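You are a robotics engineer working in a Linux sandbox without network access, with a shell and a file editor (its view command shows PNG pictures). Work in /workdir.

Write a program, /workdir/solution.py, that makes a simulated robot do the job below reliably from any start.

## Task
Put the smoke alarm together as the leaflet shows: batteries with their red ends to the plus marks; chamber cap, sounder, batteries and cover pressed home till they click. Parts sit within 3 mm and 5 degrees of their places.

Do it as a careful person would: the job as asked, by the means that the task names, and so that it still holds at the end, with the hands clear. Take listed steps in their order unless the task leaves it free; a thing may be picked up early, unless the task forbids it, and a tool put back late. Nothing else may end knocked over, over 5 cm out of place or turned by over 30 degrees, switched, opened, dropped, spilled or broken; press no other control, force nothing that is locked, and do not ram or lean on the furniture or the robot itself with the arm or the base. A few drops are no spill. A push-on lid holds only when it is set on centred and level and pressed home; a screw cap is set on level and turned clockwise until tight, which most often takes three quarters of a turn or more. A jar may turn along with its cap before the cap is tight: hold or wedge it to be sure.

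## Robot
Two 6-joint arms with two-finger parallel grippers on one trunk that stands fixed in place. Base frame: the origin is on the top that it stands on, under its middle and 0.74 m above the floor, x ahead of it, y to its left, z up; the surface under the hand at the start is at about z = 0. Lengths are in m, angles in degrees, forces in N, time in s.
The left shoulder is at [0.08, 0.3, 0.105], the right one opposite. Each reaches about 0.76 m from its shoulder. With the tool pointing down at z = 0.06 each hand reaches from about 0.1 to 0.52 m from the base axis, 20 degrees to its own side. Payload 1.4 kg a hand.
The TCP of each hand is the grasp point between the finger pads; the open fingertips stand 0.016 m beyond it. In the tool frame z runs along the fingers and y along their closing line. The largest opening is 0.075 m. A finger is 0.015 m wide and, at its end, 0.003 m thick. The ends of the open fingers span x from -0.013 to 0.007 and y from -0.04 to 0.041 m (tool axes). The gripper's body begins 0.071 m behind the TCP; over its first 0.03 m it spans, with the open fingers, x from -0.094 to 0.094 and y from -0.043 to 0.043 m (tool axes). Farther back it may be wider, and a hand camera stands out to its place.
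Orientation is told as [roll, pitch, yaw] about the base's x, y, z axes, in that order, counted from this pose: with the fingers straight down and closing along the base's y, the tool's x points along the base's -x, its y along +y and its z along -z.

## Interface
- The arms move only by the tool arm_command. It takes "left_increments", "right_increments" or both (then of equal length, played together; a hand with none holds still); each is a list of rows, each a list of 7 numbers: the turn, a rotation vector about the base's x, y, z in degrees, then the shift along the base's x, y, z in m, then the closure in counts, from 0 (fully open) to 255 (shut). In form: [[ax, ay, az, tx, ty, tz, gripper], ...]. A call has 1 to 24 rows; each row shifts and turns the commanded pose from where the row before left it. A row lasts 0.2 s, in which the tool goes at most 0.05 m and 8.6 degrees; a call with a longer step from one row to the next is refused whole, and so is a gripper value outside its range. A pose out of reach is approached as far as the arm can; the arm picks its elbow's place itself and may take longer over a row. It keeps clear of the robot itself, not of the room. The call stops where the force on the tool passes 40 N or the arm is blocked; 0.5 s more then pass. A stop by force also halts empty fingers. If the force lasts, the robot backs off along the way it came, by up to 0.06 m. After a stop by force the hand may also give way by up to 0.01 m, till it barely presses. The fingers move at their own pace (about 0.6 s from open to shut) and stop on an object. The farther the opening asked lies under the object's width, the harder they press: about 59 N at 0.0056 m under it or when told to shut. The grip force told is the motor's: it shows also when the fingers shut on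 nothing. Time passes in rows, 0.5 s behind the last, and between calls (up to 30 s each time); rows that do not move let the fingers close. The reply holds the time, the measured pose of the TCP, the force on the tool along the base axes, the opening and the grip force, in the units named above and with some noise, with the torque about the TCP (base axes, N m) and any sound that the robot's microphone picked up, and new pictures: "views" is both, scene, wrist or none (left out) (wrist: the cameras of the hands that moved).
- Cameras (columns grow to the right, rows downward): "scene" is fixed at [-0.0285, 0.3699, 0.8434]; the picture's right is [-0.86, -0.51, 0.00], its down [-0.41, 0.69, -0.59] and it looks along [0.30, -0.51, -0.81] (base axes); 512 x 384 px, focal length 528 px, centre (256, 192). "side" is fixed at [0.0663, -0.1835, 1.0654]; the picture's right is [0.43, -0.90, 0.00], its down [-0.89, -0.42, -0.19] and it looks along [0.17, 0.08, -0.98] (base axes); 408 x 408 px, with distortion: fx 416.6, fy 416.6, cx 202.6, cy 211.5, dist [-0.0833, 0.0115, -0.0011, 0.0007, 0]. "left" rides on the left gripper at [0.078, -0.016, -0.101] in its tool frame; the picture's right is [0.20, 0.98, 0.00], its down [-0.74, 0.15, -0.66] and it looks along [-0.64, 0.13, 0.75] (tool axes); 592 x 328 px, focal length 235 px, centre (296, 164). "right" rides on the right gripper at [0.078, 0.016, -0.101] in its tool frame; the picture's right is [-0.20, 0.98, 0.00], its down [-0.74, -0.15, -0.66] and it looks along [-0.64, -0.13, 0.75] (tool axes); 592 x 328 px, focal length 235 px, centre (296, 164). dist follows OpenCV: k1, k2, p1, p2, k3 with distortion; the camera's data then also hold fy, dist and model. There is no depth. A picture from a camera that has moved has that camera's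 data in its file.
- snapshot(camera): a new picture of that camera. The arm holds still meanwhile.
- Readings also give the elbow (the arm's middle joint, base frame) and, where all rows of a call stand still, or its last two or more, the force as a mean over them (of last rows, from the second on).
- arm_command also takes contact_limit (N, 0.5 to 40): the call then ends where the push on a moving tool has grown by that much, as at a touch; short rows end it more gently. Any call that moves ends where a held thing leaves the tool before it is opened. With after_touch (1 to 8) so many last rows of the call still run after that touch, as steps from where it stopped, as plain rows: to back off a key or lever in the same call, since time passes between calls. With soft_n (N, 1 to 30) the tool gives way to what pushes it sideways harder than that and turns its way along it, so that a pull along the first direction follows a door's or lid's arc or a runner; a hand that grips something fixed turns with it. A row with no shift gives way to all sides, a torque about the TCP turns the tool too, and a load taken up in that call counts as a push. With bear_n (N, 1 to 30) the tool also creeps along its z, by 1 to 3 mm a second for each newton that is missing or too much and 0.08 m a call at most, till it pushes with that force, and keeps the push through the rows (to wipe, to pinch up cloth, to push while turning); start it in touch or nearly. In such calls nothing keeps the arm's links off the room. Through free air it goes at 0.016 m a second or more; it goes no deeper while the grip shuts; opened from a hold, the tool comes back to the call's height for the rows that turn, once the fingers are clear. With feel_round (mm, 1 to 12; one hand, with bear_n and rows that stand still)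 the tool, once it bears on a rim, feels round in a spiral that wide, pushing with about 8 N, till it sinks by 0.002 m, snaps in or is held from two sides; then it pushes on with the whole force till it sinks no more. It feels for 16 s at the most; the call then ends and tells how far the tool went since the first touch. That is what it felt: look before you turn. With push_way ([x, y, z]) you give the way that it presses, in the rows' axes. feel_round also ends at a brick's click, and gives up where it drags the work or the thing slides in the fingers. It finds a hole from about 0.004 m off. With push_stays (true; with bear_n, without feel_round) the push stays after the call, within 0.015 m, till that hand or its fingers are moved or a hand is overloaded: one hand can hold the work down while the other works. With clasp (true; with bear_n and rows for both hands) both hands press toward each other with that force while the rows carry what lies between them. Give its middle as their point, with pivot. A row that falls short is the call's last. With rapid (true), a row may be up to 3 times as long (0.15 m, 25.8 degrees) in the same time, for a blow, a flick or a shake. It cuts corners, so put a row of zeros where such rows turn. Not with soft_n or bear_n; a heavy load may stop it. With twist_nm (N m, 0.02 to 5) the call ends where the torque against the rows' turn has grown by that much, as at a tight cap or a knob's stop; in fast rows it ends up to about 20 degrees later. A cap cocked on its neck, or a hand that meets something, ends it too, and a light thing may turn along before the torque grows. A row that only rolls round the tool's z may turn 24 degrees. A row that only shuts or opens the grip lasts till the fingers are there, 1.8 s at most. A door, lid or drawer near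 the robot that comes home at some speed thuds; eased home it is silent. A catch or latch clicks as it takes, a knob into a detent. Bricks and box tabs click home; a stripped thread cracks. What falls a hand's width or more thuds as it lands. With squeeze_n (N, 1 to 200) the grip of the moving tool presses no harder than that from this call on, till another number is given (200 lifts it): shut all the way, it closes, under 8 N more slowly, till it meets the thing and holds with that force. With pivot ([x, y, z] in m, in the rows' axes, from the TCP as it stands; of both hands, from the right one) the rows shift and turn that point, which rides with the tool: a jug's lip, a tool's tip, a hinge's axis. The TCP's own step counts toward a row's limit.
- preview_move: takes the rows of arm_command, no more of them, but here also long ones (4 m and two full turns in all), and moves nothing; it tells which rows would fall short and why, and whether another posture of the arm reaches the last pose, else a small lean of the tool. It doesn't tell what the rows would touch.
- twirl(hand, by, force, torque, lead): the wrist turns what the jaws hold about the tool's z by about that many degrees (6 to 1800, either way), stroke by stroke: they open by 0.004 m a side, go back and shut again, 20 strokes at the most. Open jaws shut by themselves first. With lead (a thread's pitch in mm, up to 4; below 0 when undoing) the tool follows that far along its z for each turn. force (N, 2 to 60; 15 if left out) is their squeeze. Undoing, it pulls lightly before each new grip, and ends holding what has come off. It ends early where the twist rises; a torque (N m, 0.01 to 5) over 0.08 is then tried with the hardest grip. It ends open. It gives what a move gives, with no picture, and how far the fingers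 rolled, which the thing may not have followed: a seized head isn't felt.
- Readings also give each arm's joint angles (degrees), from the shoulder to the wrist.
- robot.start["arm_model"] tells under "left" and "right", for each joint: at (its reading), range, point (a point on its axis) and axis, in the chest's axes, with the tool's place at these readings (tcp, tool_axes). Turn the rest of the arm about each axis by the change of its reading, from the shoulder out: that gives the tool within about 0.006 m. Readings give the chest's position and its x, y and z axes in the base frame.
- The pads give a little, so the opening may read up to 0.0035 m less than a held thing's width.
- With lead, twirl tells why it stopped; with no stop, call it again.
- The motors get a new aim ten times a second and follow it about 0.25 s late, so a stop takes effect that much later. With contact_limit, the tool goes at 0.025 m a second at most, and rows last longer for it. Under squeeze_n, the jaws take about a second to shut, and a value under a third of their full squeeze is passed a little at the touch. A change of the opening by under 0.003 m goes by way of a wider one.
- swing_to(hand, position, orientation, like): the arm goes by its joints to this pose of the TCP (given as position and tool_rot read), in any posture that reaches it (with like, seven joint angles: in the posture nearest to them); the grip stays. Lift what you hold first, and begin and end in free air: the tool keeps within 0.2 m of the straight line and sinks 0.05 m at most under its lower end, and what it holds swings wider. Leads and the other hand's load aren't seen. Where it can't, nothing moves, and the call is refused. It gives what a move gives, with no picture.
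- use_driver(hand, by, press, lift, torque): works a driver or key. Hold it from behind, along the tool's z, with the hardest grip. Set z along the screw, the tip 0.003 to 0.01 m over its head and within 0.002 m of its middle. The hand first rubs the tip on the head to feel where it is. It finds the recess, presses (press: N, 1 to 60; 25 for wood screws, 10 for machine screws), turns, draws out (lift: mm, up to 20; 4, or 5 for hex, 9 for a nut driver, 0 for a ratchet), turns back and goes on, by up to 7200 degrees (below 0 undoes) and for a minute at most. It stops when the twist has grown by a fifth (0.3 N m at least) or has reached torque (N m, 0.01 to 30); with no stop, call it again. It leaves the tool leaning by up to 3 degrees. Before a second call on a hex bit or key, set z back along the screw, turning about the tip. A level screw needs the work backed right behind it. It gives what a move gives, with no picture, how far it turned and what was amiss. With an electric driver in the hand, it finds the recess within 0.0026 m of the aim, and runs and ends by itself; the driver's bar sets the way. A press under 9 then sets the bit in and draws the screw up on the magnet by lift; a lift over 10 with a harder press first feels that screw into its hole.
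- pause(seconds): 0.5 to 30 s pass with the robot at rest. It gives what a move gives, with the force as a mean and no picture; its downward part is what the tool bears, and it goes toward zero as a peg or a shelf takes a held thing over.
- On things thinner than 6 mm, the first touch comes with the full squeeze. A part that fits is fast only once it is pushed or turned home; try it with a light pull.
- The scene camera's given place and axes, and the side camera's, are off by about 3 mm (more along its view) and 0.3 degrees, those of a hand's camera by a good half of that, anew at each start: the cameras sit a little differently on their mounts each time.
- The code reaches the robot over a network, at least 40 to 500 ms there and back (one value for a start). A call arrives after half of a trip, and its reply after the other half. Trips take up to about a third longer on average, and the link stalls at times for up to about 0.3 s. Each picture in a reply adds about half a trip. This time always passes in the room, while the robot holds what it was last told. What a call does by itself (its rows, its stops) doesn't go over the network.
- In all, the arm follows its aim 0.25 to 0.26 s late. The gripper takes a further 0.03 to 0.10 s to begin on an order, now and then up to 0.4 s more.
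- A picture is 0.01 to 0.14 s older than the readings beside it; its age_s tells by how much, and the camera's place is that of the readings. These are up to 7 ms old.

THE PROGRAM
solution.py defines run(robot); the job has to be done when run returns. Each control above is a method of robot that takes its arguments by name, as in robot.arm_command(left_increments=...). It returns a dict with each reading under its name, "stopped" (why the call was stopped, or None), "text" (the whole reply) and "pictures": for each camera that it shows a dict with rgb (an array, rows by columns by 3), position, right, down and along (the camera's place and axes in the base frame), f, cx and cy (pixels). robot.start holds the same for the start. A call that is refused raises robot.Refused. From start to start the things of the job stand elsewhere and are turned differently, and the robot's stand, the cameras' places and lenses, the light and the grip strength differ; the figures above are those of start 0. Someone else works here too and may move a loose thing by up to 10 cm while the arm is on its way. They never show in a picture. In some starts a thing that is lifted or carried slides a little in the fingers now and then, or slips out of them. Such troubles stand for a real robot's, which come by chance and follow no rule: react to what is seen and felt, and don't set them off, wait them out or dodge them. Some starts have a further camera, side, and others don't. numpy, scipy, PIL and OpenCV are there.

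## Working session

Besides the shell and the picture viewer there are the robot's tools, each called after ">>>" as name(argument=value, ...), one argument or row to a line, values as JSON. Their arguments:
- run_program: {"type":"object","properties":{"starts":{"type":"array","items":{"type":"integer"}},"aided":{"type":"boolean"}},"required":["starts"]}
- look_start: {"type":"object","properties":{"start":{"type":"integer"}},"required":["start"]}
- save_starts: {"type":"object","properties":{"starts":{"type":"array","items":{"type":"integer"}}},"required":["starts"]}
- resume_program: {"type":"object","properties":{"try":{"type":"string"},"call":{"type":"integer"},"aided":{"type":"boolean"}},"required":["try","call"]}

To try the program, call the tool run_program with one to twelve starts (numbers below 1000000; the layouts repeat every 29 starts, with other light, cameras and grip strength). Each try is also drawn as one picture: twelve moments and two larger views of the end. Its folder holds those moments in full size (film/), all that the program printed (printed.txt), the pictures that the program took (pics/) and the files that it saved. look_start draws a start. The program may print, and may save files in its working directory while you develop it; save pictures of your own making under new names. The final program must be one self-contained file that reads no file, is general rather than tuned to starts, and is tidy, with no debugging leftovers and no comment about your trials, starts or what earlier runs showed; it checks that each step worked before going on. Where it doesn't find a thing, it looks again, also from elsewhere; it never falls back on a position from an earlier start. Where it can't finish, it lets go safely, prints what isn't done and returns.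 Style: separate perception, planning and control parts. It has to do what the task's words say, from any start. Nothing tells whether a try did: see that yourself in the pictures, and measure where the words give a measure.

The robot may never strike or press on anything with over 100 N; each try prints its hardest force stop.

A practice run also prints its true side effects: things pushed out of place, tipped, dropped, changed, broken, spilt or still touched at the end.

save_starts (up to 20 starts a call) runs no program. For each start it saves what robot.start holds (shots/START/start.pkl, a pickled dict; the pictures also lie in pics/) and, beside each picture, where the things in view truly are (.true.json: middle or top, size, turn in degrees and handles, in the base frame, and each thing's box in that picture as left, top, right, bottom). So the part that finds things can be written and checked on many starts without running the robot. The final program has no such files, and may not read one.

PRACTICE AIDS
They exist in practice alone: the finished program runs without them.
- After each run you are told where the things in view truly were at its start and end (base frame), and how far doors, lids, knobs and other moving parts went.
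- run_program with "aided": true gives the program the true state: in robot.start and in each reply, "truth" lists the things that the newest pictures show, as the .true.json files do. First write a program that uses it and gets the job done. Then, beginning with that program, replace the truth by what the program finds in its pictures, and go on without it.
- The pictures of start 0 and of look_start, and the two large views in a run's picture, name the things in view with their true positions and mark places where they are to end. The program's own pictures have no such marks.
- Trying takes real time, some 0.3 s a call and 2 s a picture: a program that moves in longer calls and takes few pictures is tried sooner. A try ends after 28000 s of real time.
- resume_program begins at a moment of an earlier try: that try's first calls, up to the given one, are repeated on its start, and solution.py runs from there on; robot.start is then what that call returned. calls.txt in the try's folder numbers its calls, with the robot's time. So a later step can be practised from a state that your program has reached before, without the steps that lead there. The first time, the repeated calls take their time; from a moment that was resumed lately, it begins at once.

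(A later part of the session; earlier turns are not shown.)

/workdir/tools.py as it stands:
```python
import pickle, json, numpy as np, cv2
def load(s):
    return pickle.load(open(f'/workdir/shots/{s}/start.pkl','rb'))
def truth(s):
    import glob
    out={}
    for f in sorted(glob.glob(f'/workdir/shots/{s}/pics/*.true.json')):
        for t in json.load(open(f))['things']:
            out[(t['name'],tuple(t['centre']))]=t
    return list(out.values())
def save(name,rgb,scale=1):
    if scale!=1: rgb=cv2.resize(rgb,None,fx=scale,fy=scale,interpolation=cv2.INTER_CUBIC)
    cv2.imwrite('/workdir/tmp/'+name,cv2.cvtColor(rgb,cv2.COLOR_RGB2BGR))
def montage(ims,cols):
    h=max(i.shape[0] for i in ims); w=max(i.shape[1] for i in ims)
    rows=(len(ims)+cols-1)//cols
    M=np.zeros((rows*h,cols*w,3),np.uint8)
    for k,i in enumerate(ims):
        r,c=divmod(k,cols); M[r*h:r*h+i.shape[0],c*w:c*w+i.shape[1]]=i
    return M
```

```bash
cd /workdir; sed -n 1,32p runs/005_start1/printed.txt | cut -c1-330 | sed -n '22,31p'; python3 -c "
from tools import *
L=pickle.load(open('runs/005_start1/log.pkl','rb'))
def ims(tag): return [(i,d['pictures'][d['hand']]['rgb']) for i,d in enumerate(L) if d['tag']==tag]
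o=[]
for i,im in ims('leaf'):
    im=cv2.resize(im[::-1,::-1][100:,60:530],None,fx=2,fy=2,interpolation=cv2.INTER_CUBIC); o.append(im)
save('leaf.png',montage(o,2))
o=[]
for i,im in ims('base'):
    im=im.copy();cv2.putText(im,str(i),(5,320),0,0.7,(255,255,0),2);o.append(im)
save('base.png',montage(o,3))
"
```

```text
20 base r t 44.6 cmd [ 0.3271 -0.0971  0.075 ] err [-1.5  3.  -2.9] [-0.6  0.6 -0.4] F [2.5, 3.0, 0.1] op 0.0751 0.1 []
21  r t 49.0 cmd [ 0.3  -0.15  0.1 ] err [-0.7 -2.5 -5.5] [-0.6  0.7  0.7] F [1.1, 1.3, -1.3] op 0.0751 0.1 []
22 rest r t 51.0 cmd [ 0.29 -0.27  0.06] err [-0.4  0.4 -0.8] [-0.7  0.6 -0.2] F [2.2, 0.4, -0.2] op 0.0751 0.0 []
23  r t 52.4 cmd [ 0.3  -0.27  0.12] err [-4.8 -1.9 -6.7] [-0.7  1.  -0.1] F [-0.8, 1.0, -2.8] op 0.0751 0.2 []
unreachable [0.49, -0.33, 0.11]
24  r t 53.5 cmd [ 0.3  -0.27  0.12] err [-4.5 -1.9 -6.7] [-0.7  0.9 -0.1] F [-1.0, 1.0, -0.9] op 0.0751 0.0 []
25 bat r t 56.0 cmd [ 0.145 -0.17   0.05 ] err [-0.4  2.7  0.6] [-0.   0.3 -0.1] F [1.1, 1.2, 0.8] op 0.0751 0.1 []
26 bat r t 57.5 cmd [ 0.135 -0.186  0.05 ] err [ 7.5 15.5  0.4] [ -0.    0.3 -84.1] F [1.2, 1.9, 0.2] op 0.0751 0.1 ["right hand out of reach, approached as far as the arm can: row 2 (row 2: the arm would meet the robot's body; short by 0.005 m and 7.0 degrees)"]
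27  r t 60.0 cmd [ 0.135 -0.186  0.1  ] err [ 6.4 11.9 -2.5] [ -0.5  -0.  -82.6] F [0.1, 0.6, -0.4] op 0.0751 0.1 []
28  r t 61.8 cmd [ 0.09 -0.02  0.1 ] err [9.2 6.7 0.6] [ -0.5   0.1 -83.2] F [-0.4, -4.5, -1.7] op 0.0751 0.1 []
```

View /workdir/tmp/leaf.png

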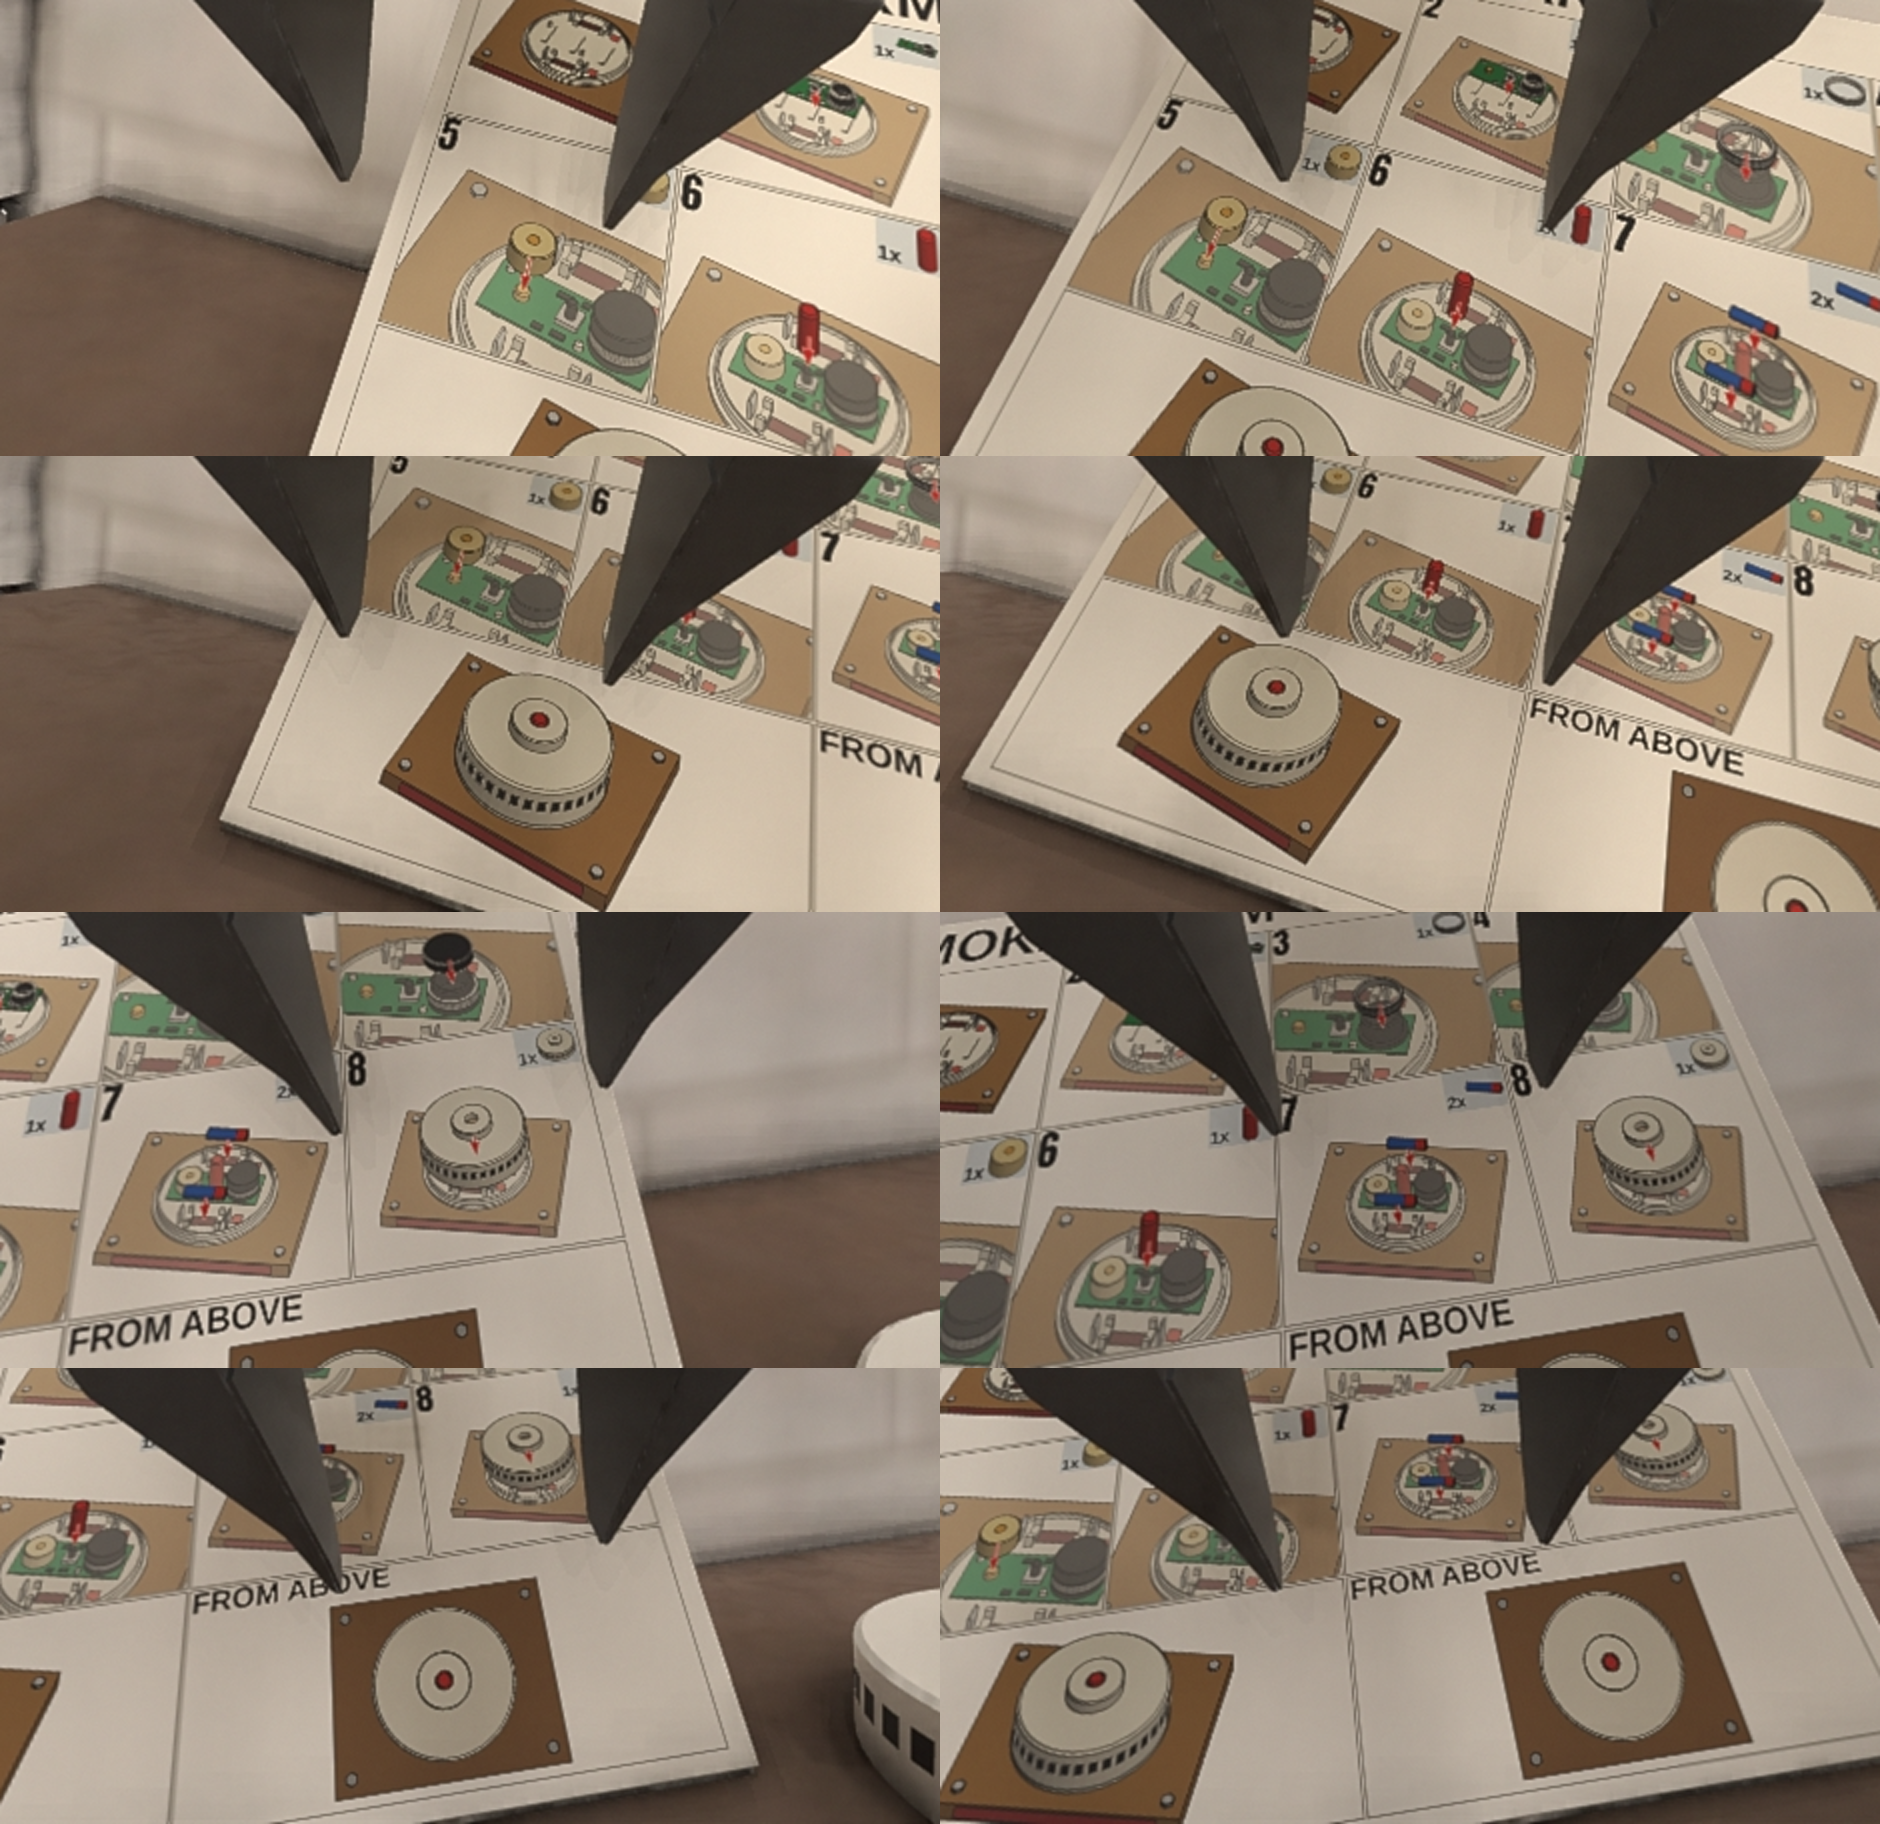

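View /workdir/tmp/base.png

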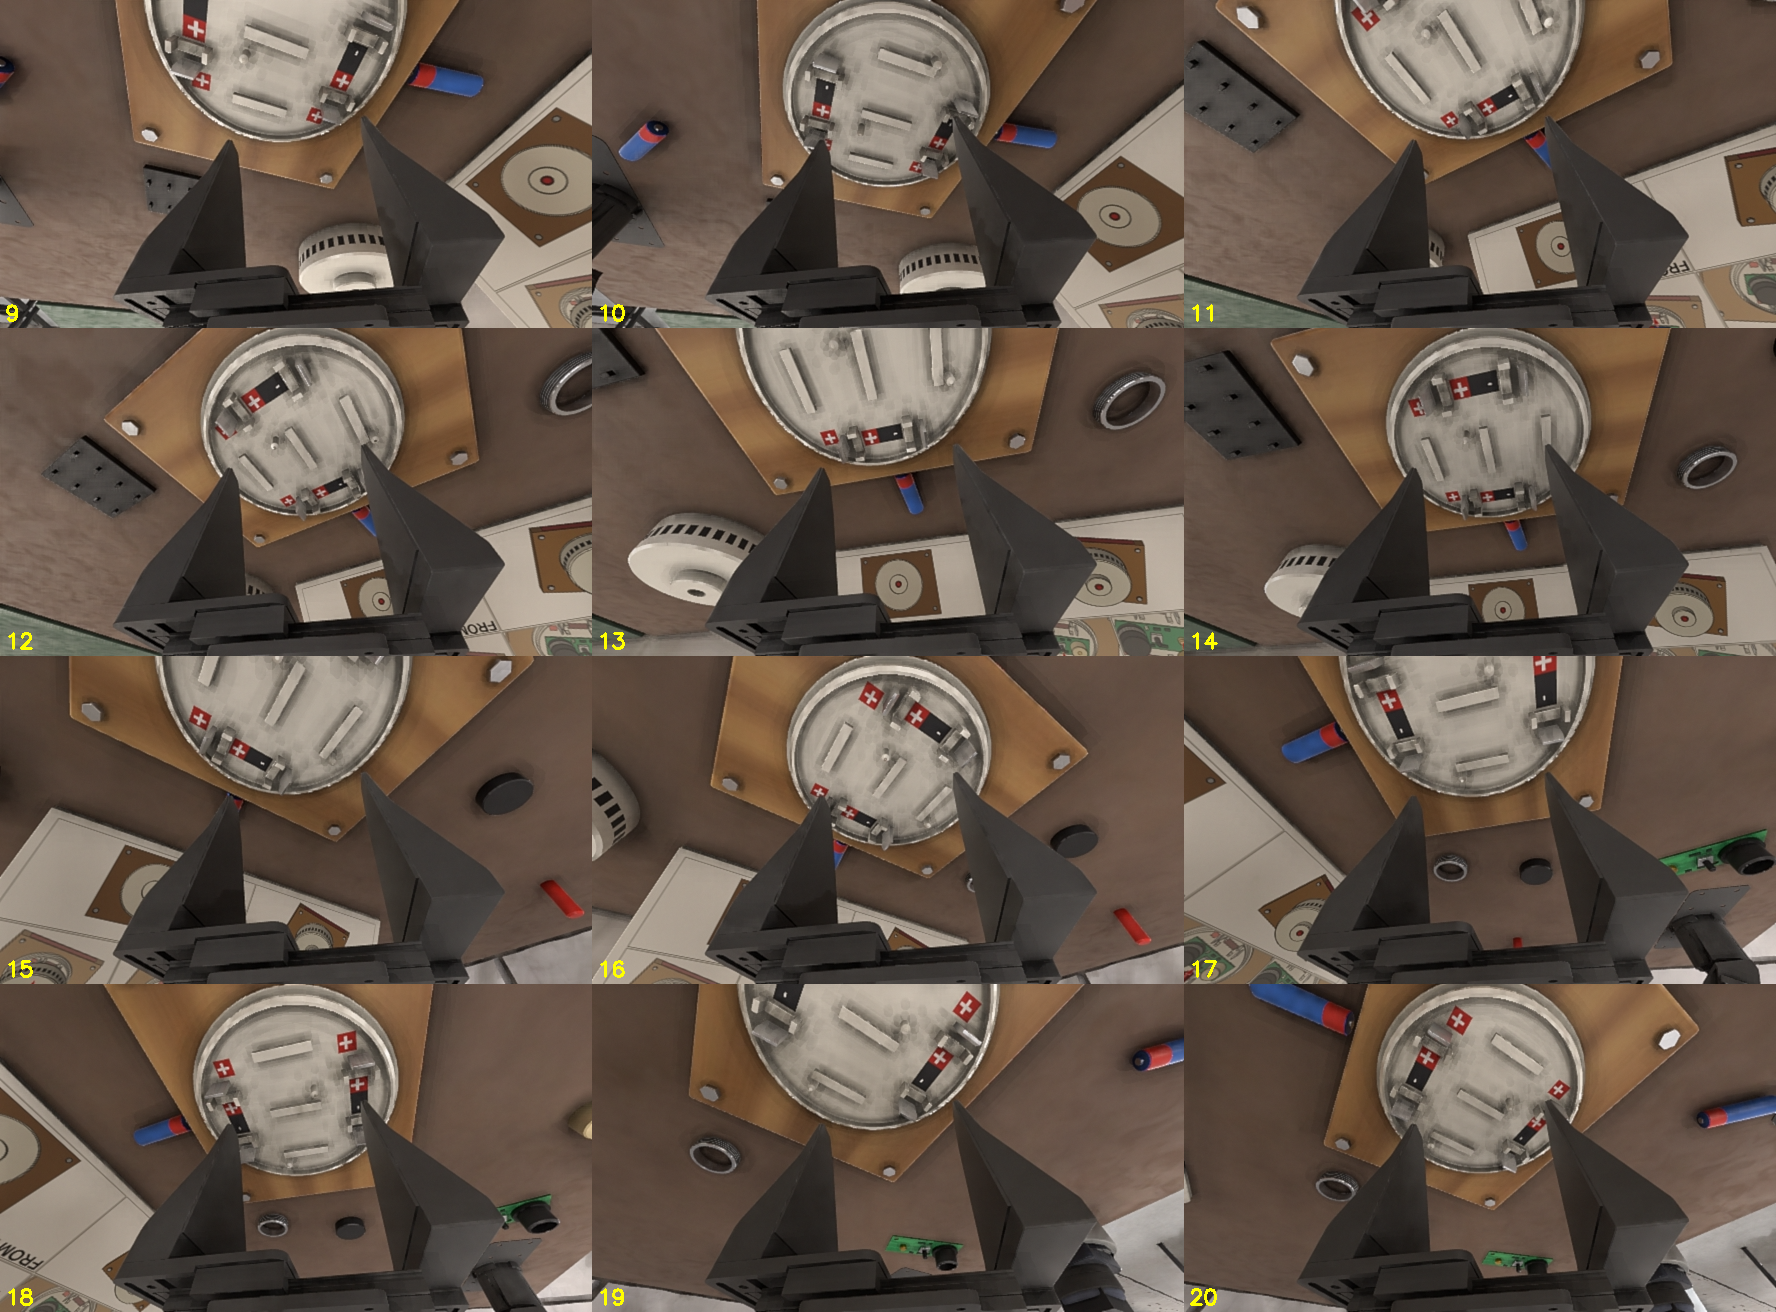

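```bash
cd /workdir; python3 -c "
from tools import *
L=pickle.load(open('runs/005_start1/log.pkl','rb'))
def im(i): return L[i]['pictures'][L[i]['hand']]['rgb']
def z(i,x,y,w,h,s): return cv2.resize(im(i)[y:y+h,x:x+w],None,fx=s,fy=s,interpolation=cv2.INTER_CUBIC)
save('a.png',montage([z(14,190,0,230,200,4),z(18,180,0,230,200,4),z(9,140,0,280,150,3.28),z(19,140,0,280,150,3.28)],2)[:1300])
o=[]
for i in (22,25,33,34,37,38,41,42,45,46,47,48,49,50):
    o.append(z(i,170,0,260,190,2))
save('b.png',montage(o,4))
"
```

```text
(no output)
```

View /workdir/tmp/a.png

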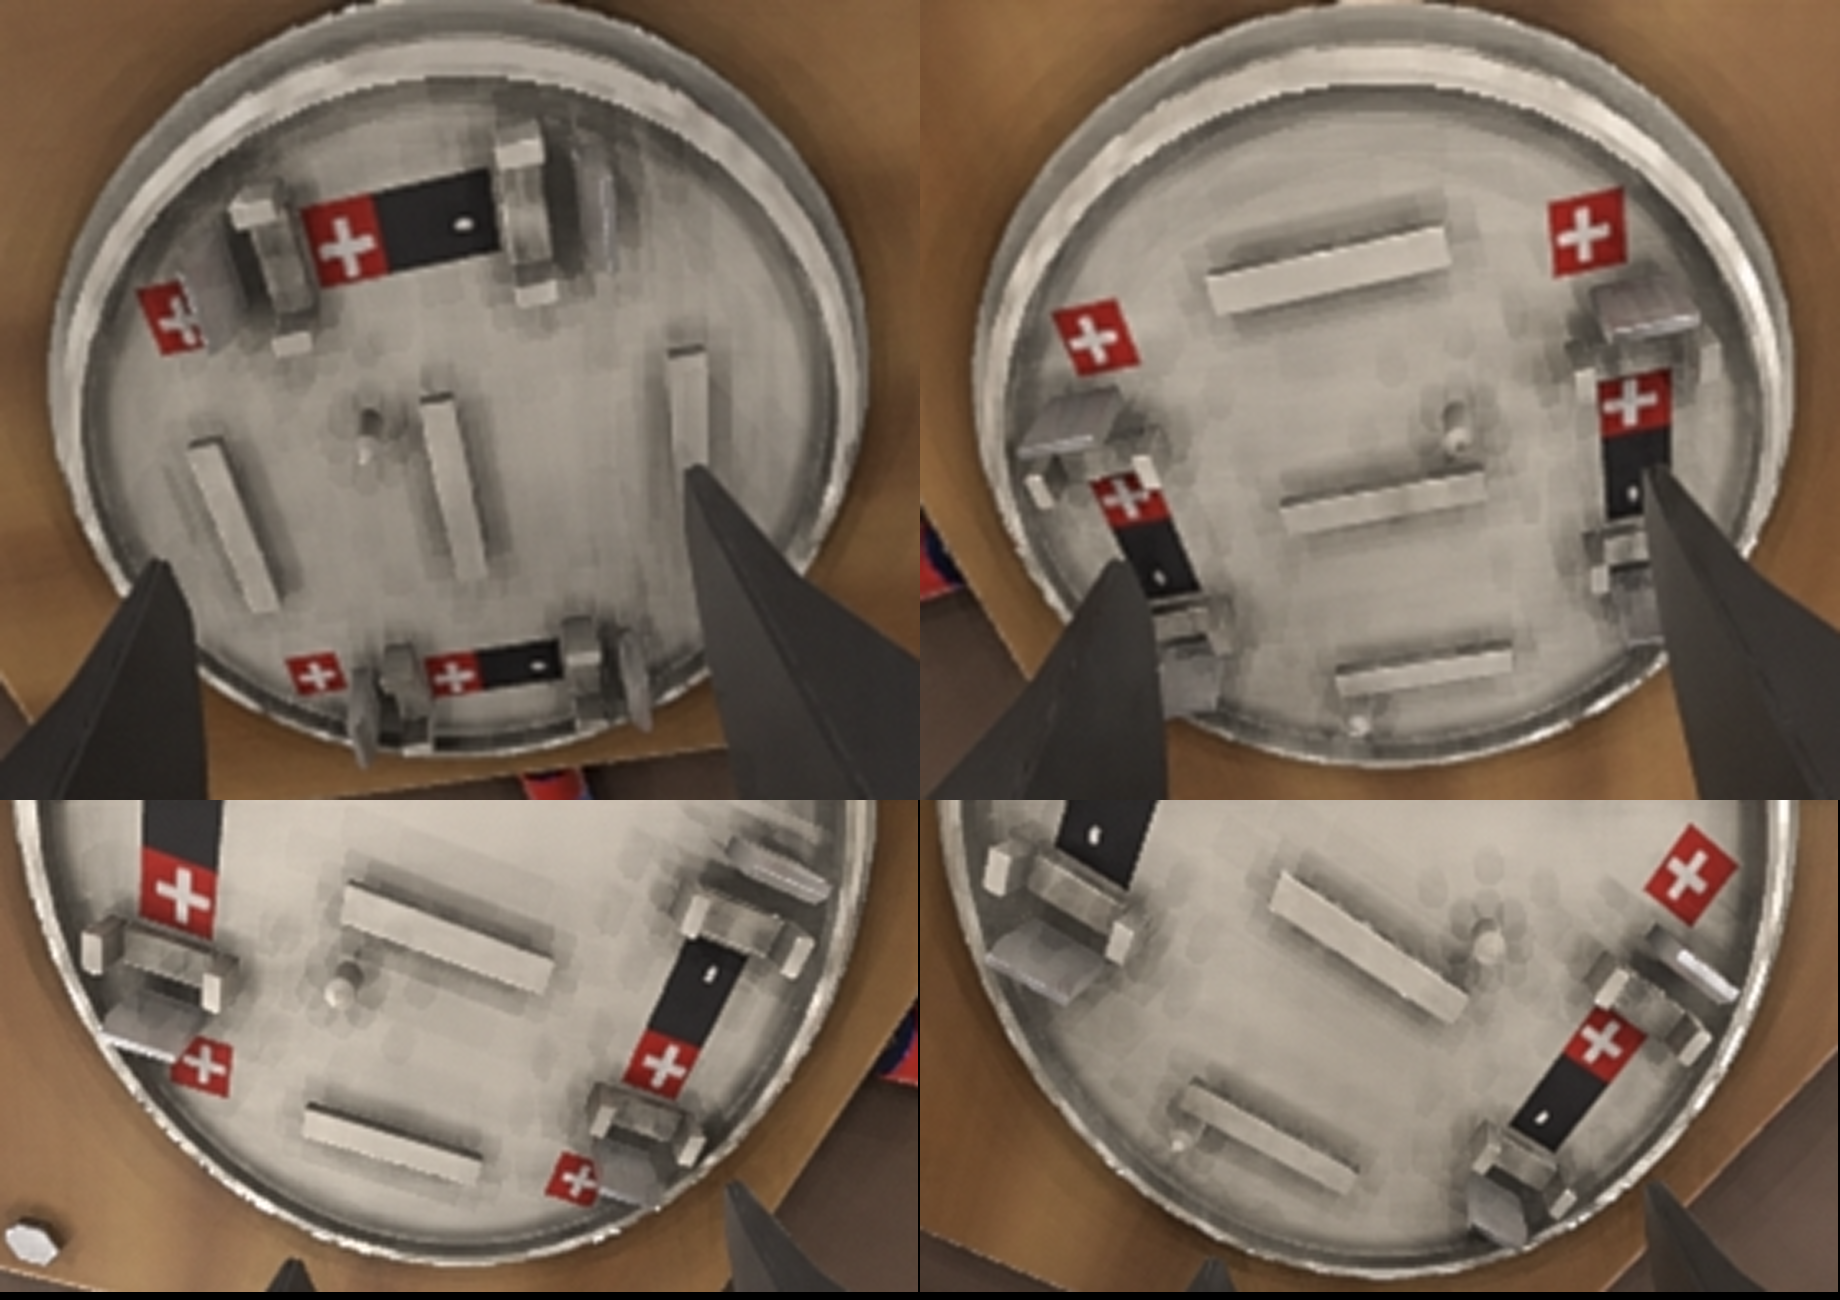

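View /workdir/tmp/b.png

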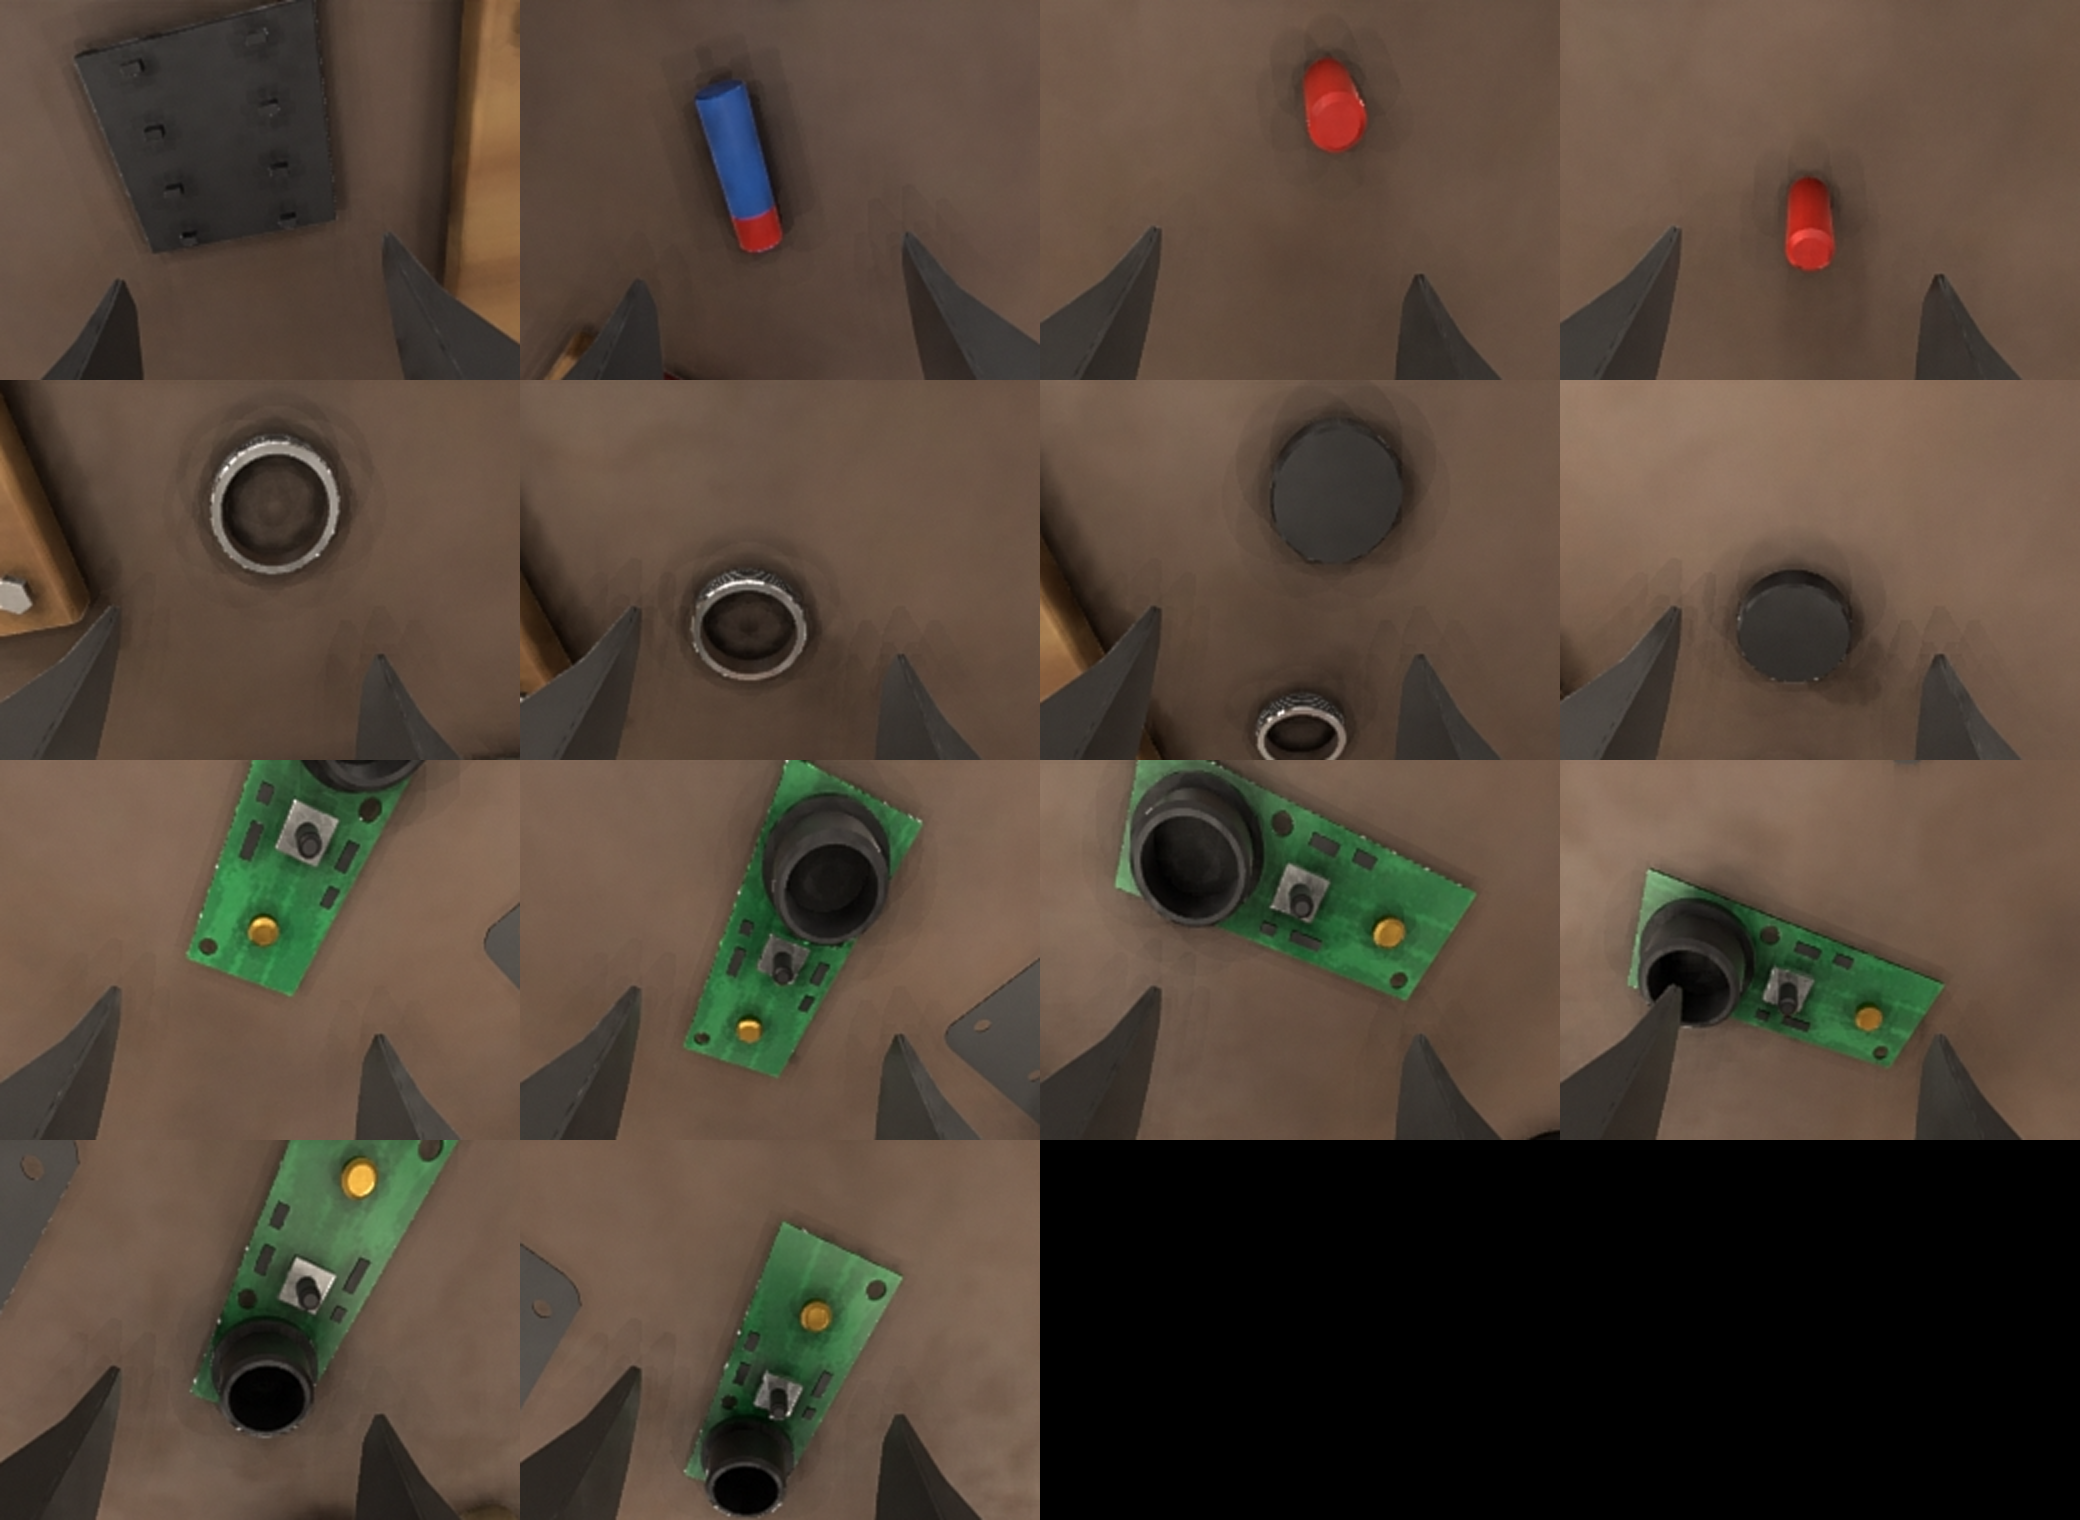

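```bash
cd /workdir
cat > ba0.py <<'E'
from tools import *
from armlib import *
from scipy.optimize import least_squares
L=pickle.load(open('runs/005_start1/log.pkl','rb'))
def cam(i):
    p=L[i]['pictures'][L[i]['hand']]; return p,np.array(p['position']),np.c_[p['right'],p['down'],p['along']]
def rect(p,c,R,z,cen,half=0.12,res=0.0004):
    g=np.arange(-half,half,res); X,Y=np.meshgrid(g,-g)
    P=np.dstack([X+cen[0],Y+cen[1],X*0+z]); Q=(P-c)@R
    u=(Q[...,0]/Q[...,2]*p['f']+p['cx']-.5).astype(np.float32);v=(Q[...,1]/Q[...,2]*p['f']+p['cy']-.5).astype(np.float32)
    return cv2.remap(p['rgb'],u,v,cv2.INTER_CUBIC)
if __name__=='__main__':
    save('a.png',montage([rect(*cam(i),0.022,(0.32,-0.09),res=.0006) for i in range(9,21)],4))
E
python3 ba0.py
```

```text
(no output)
```

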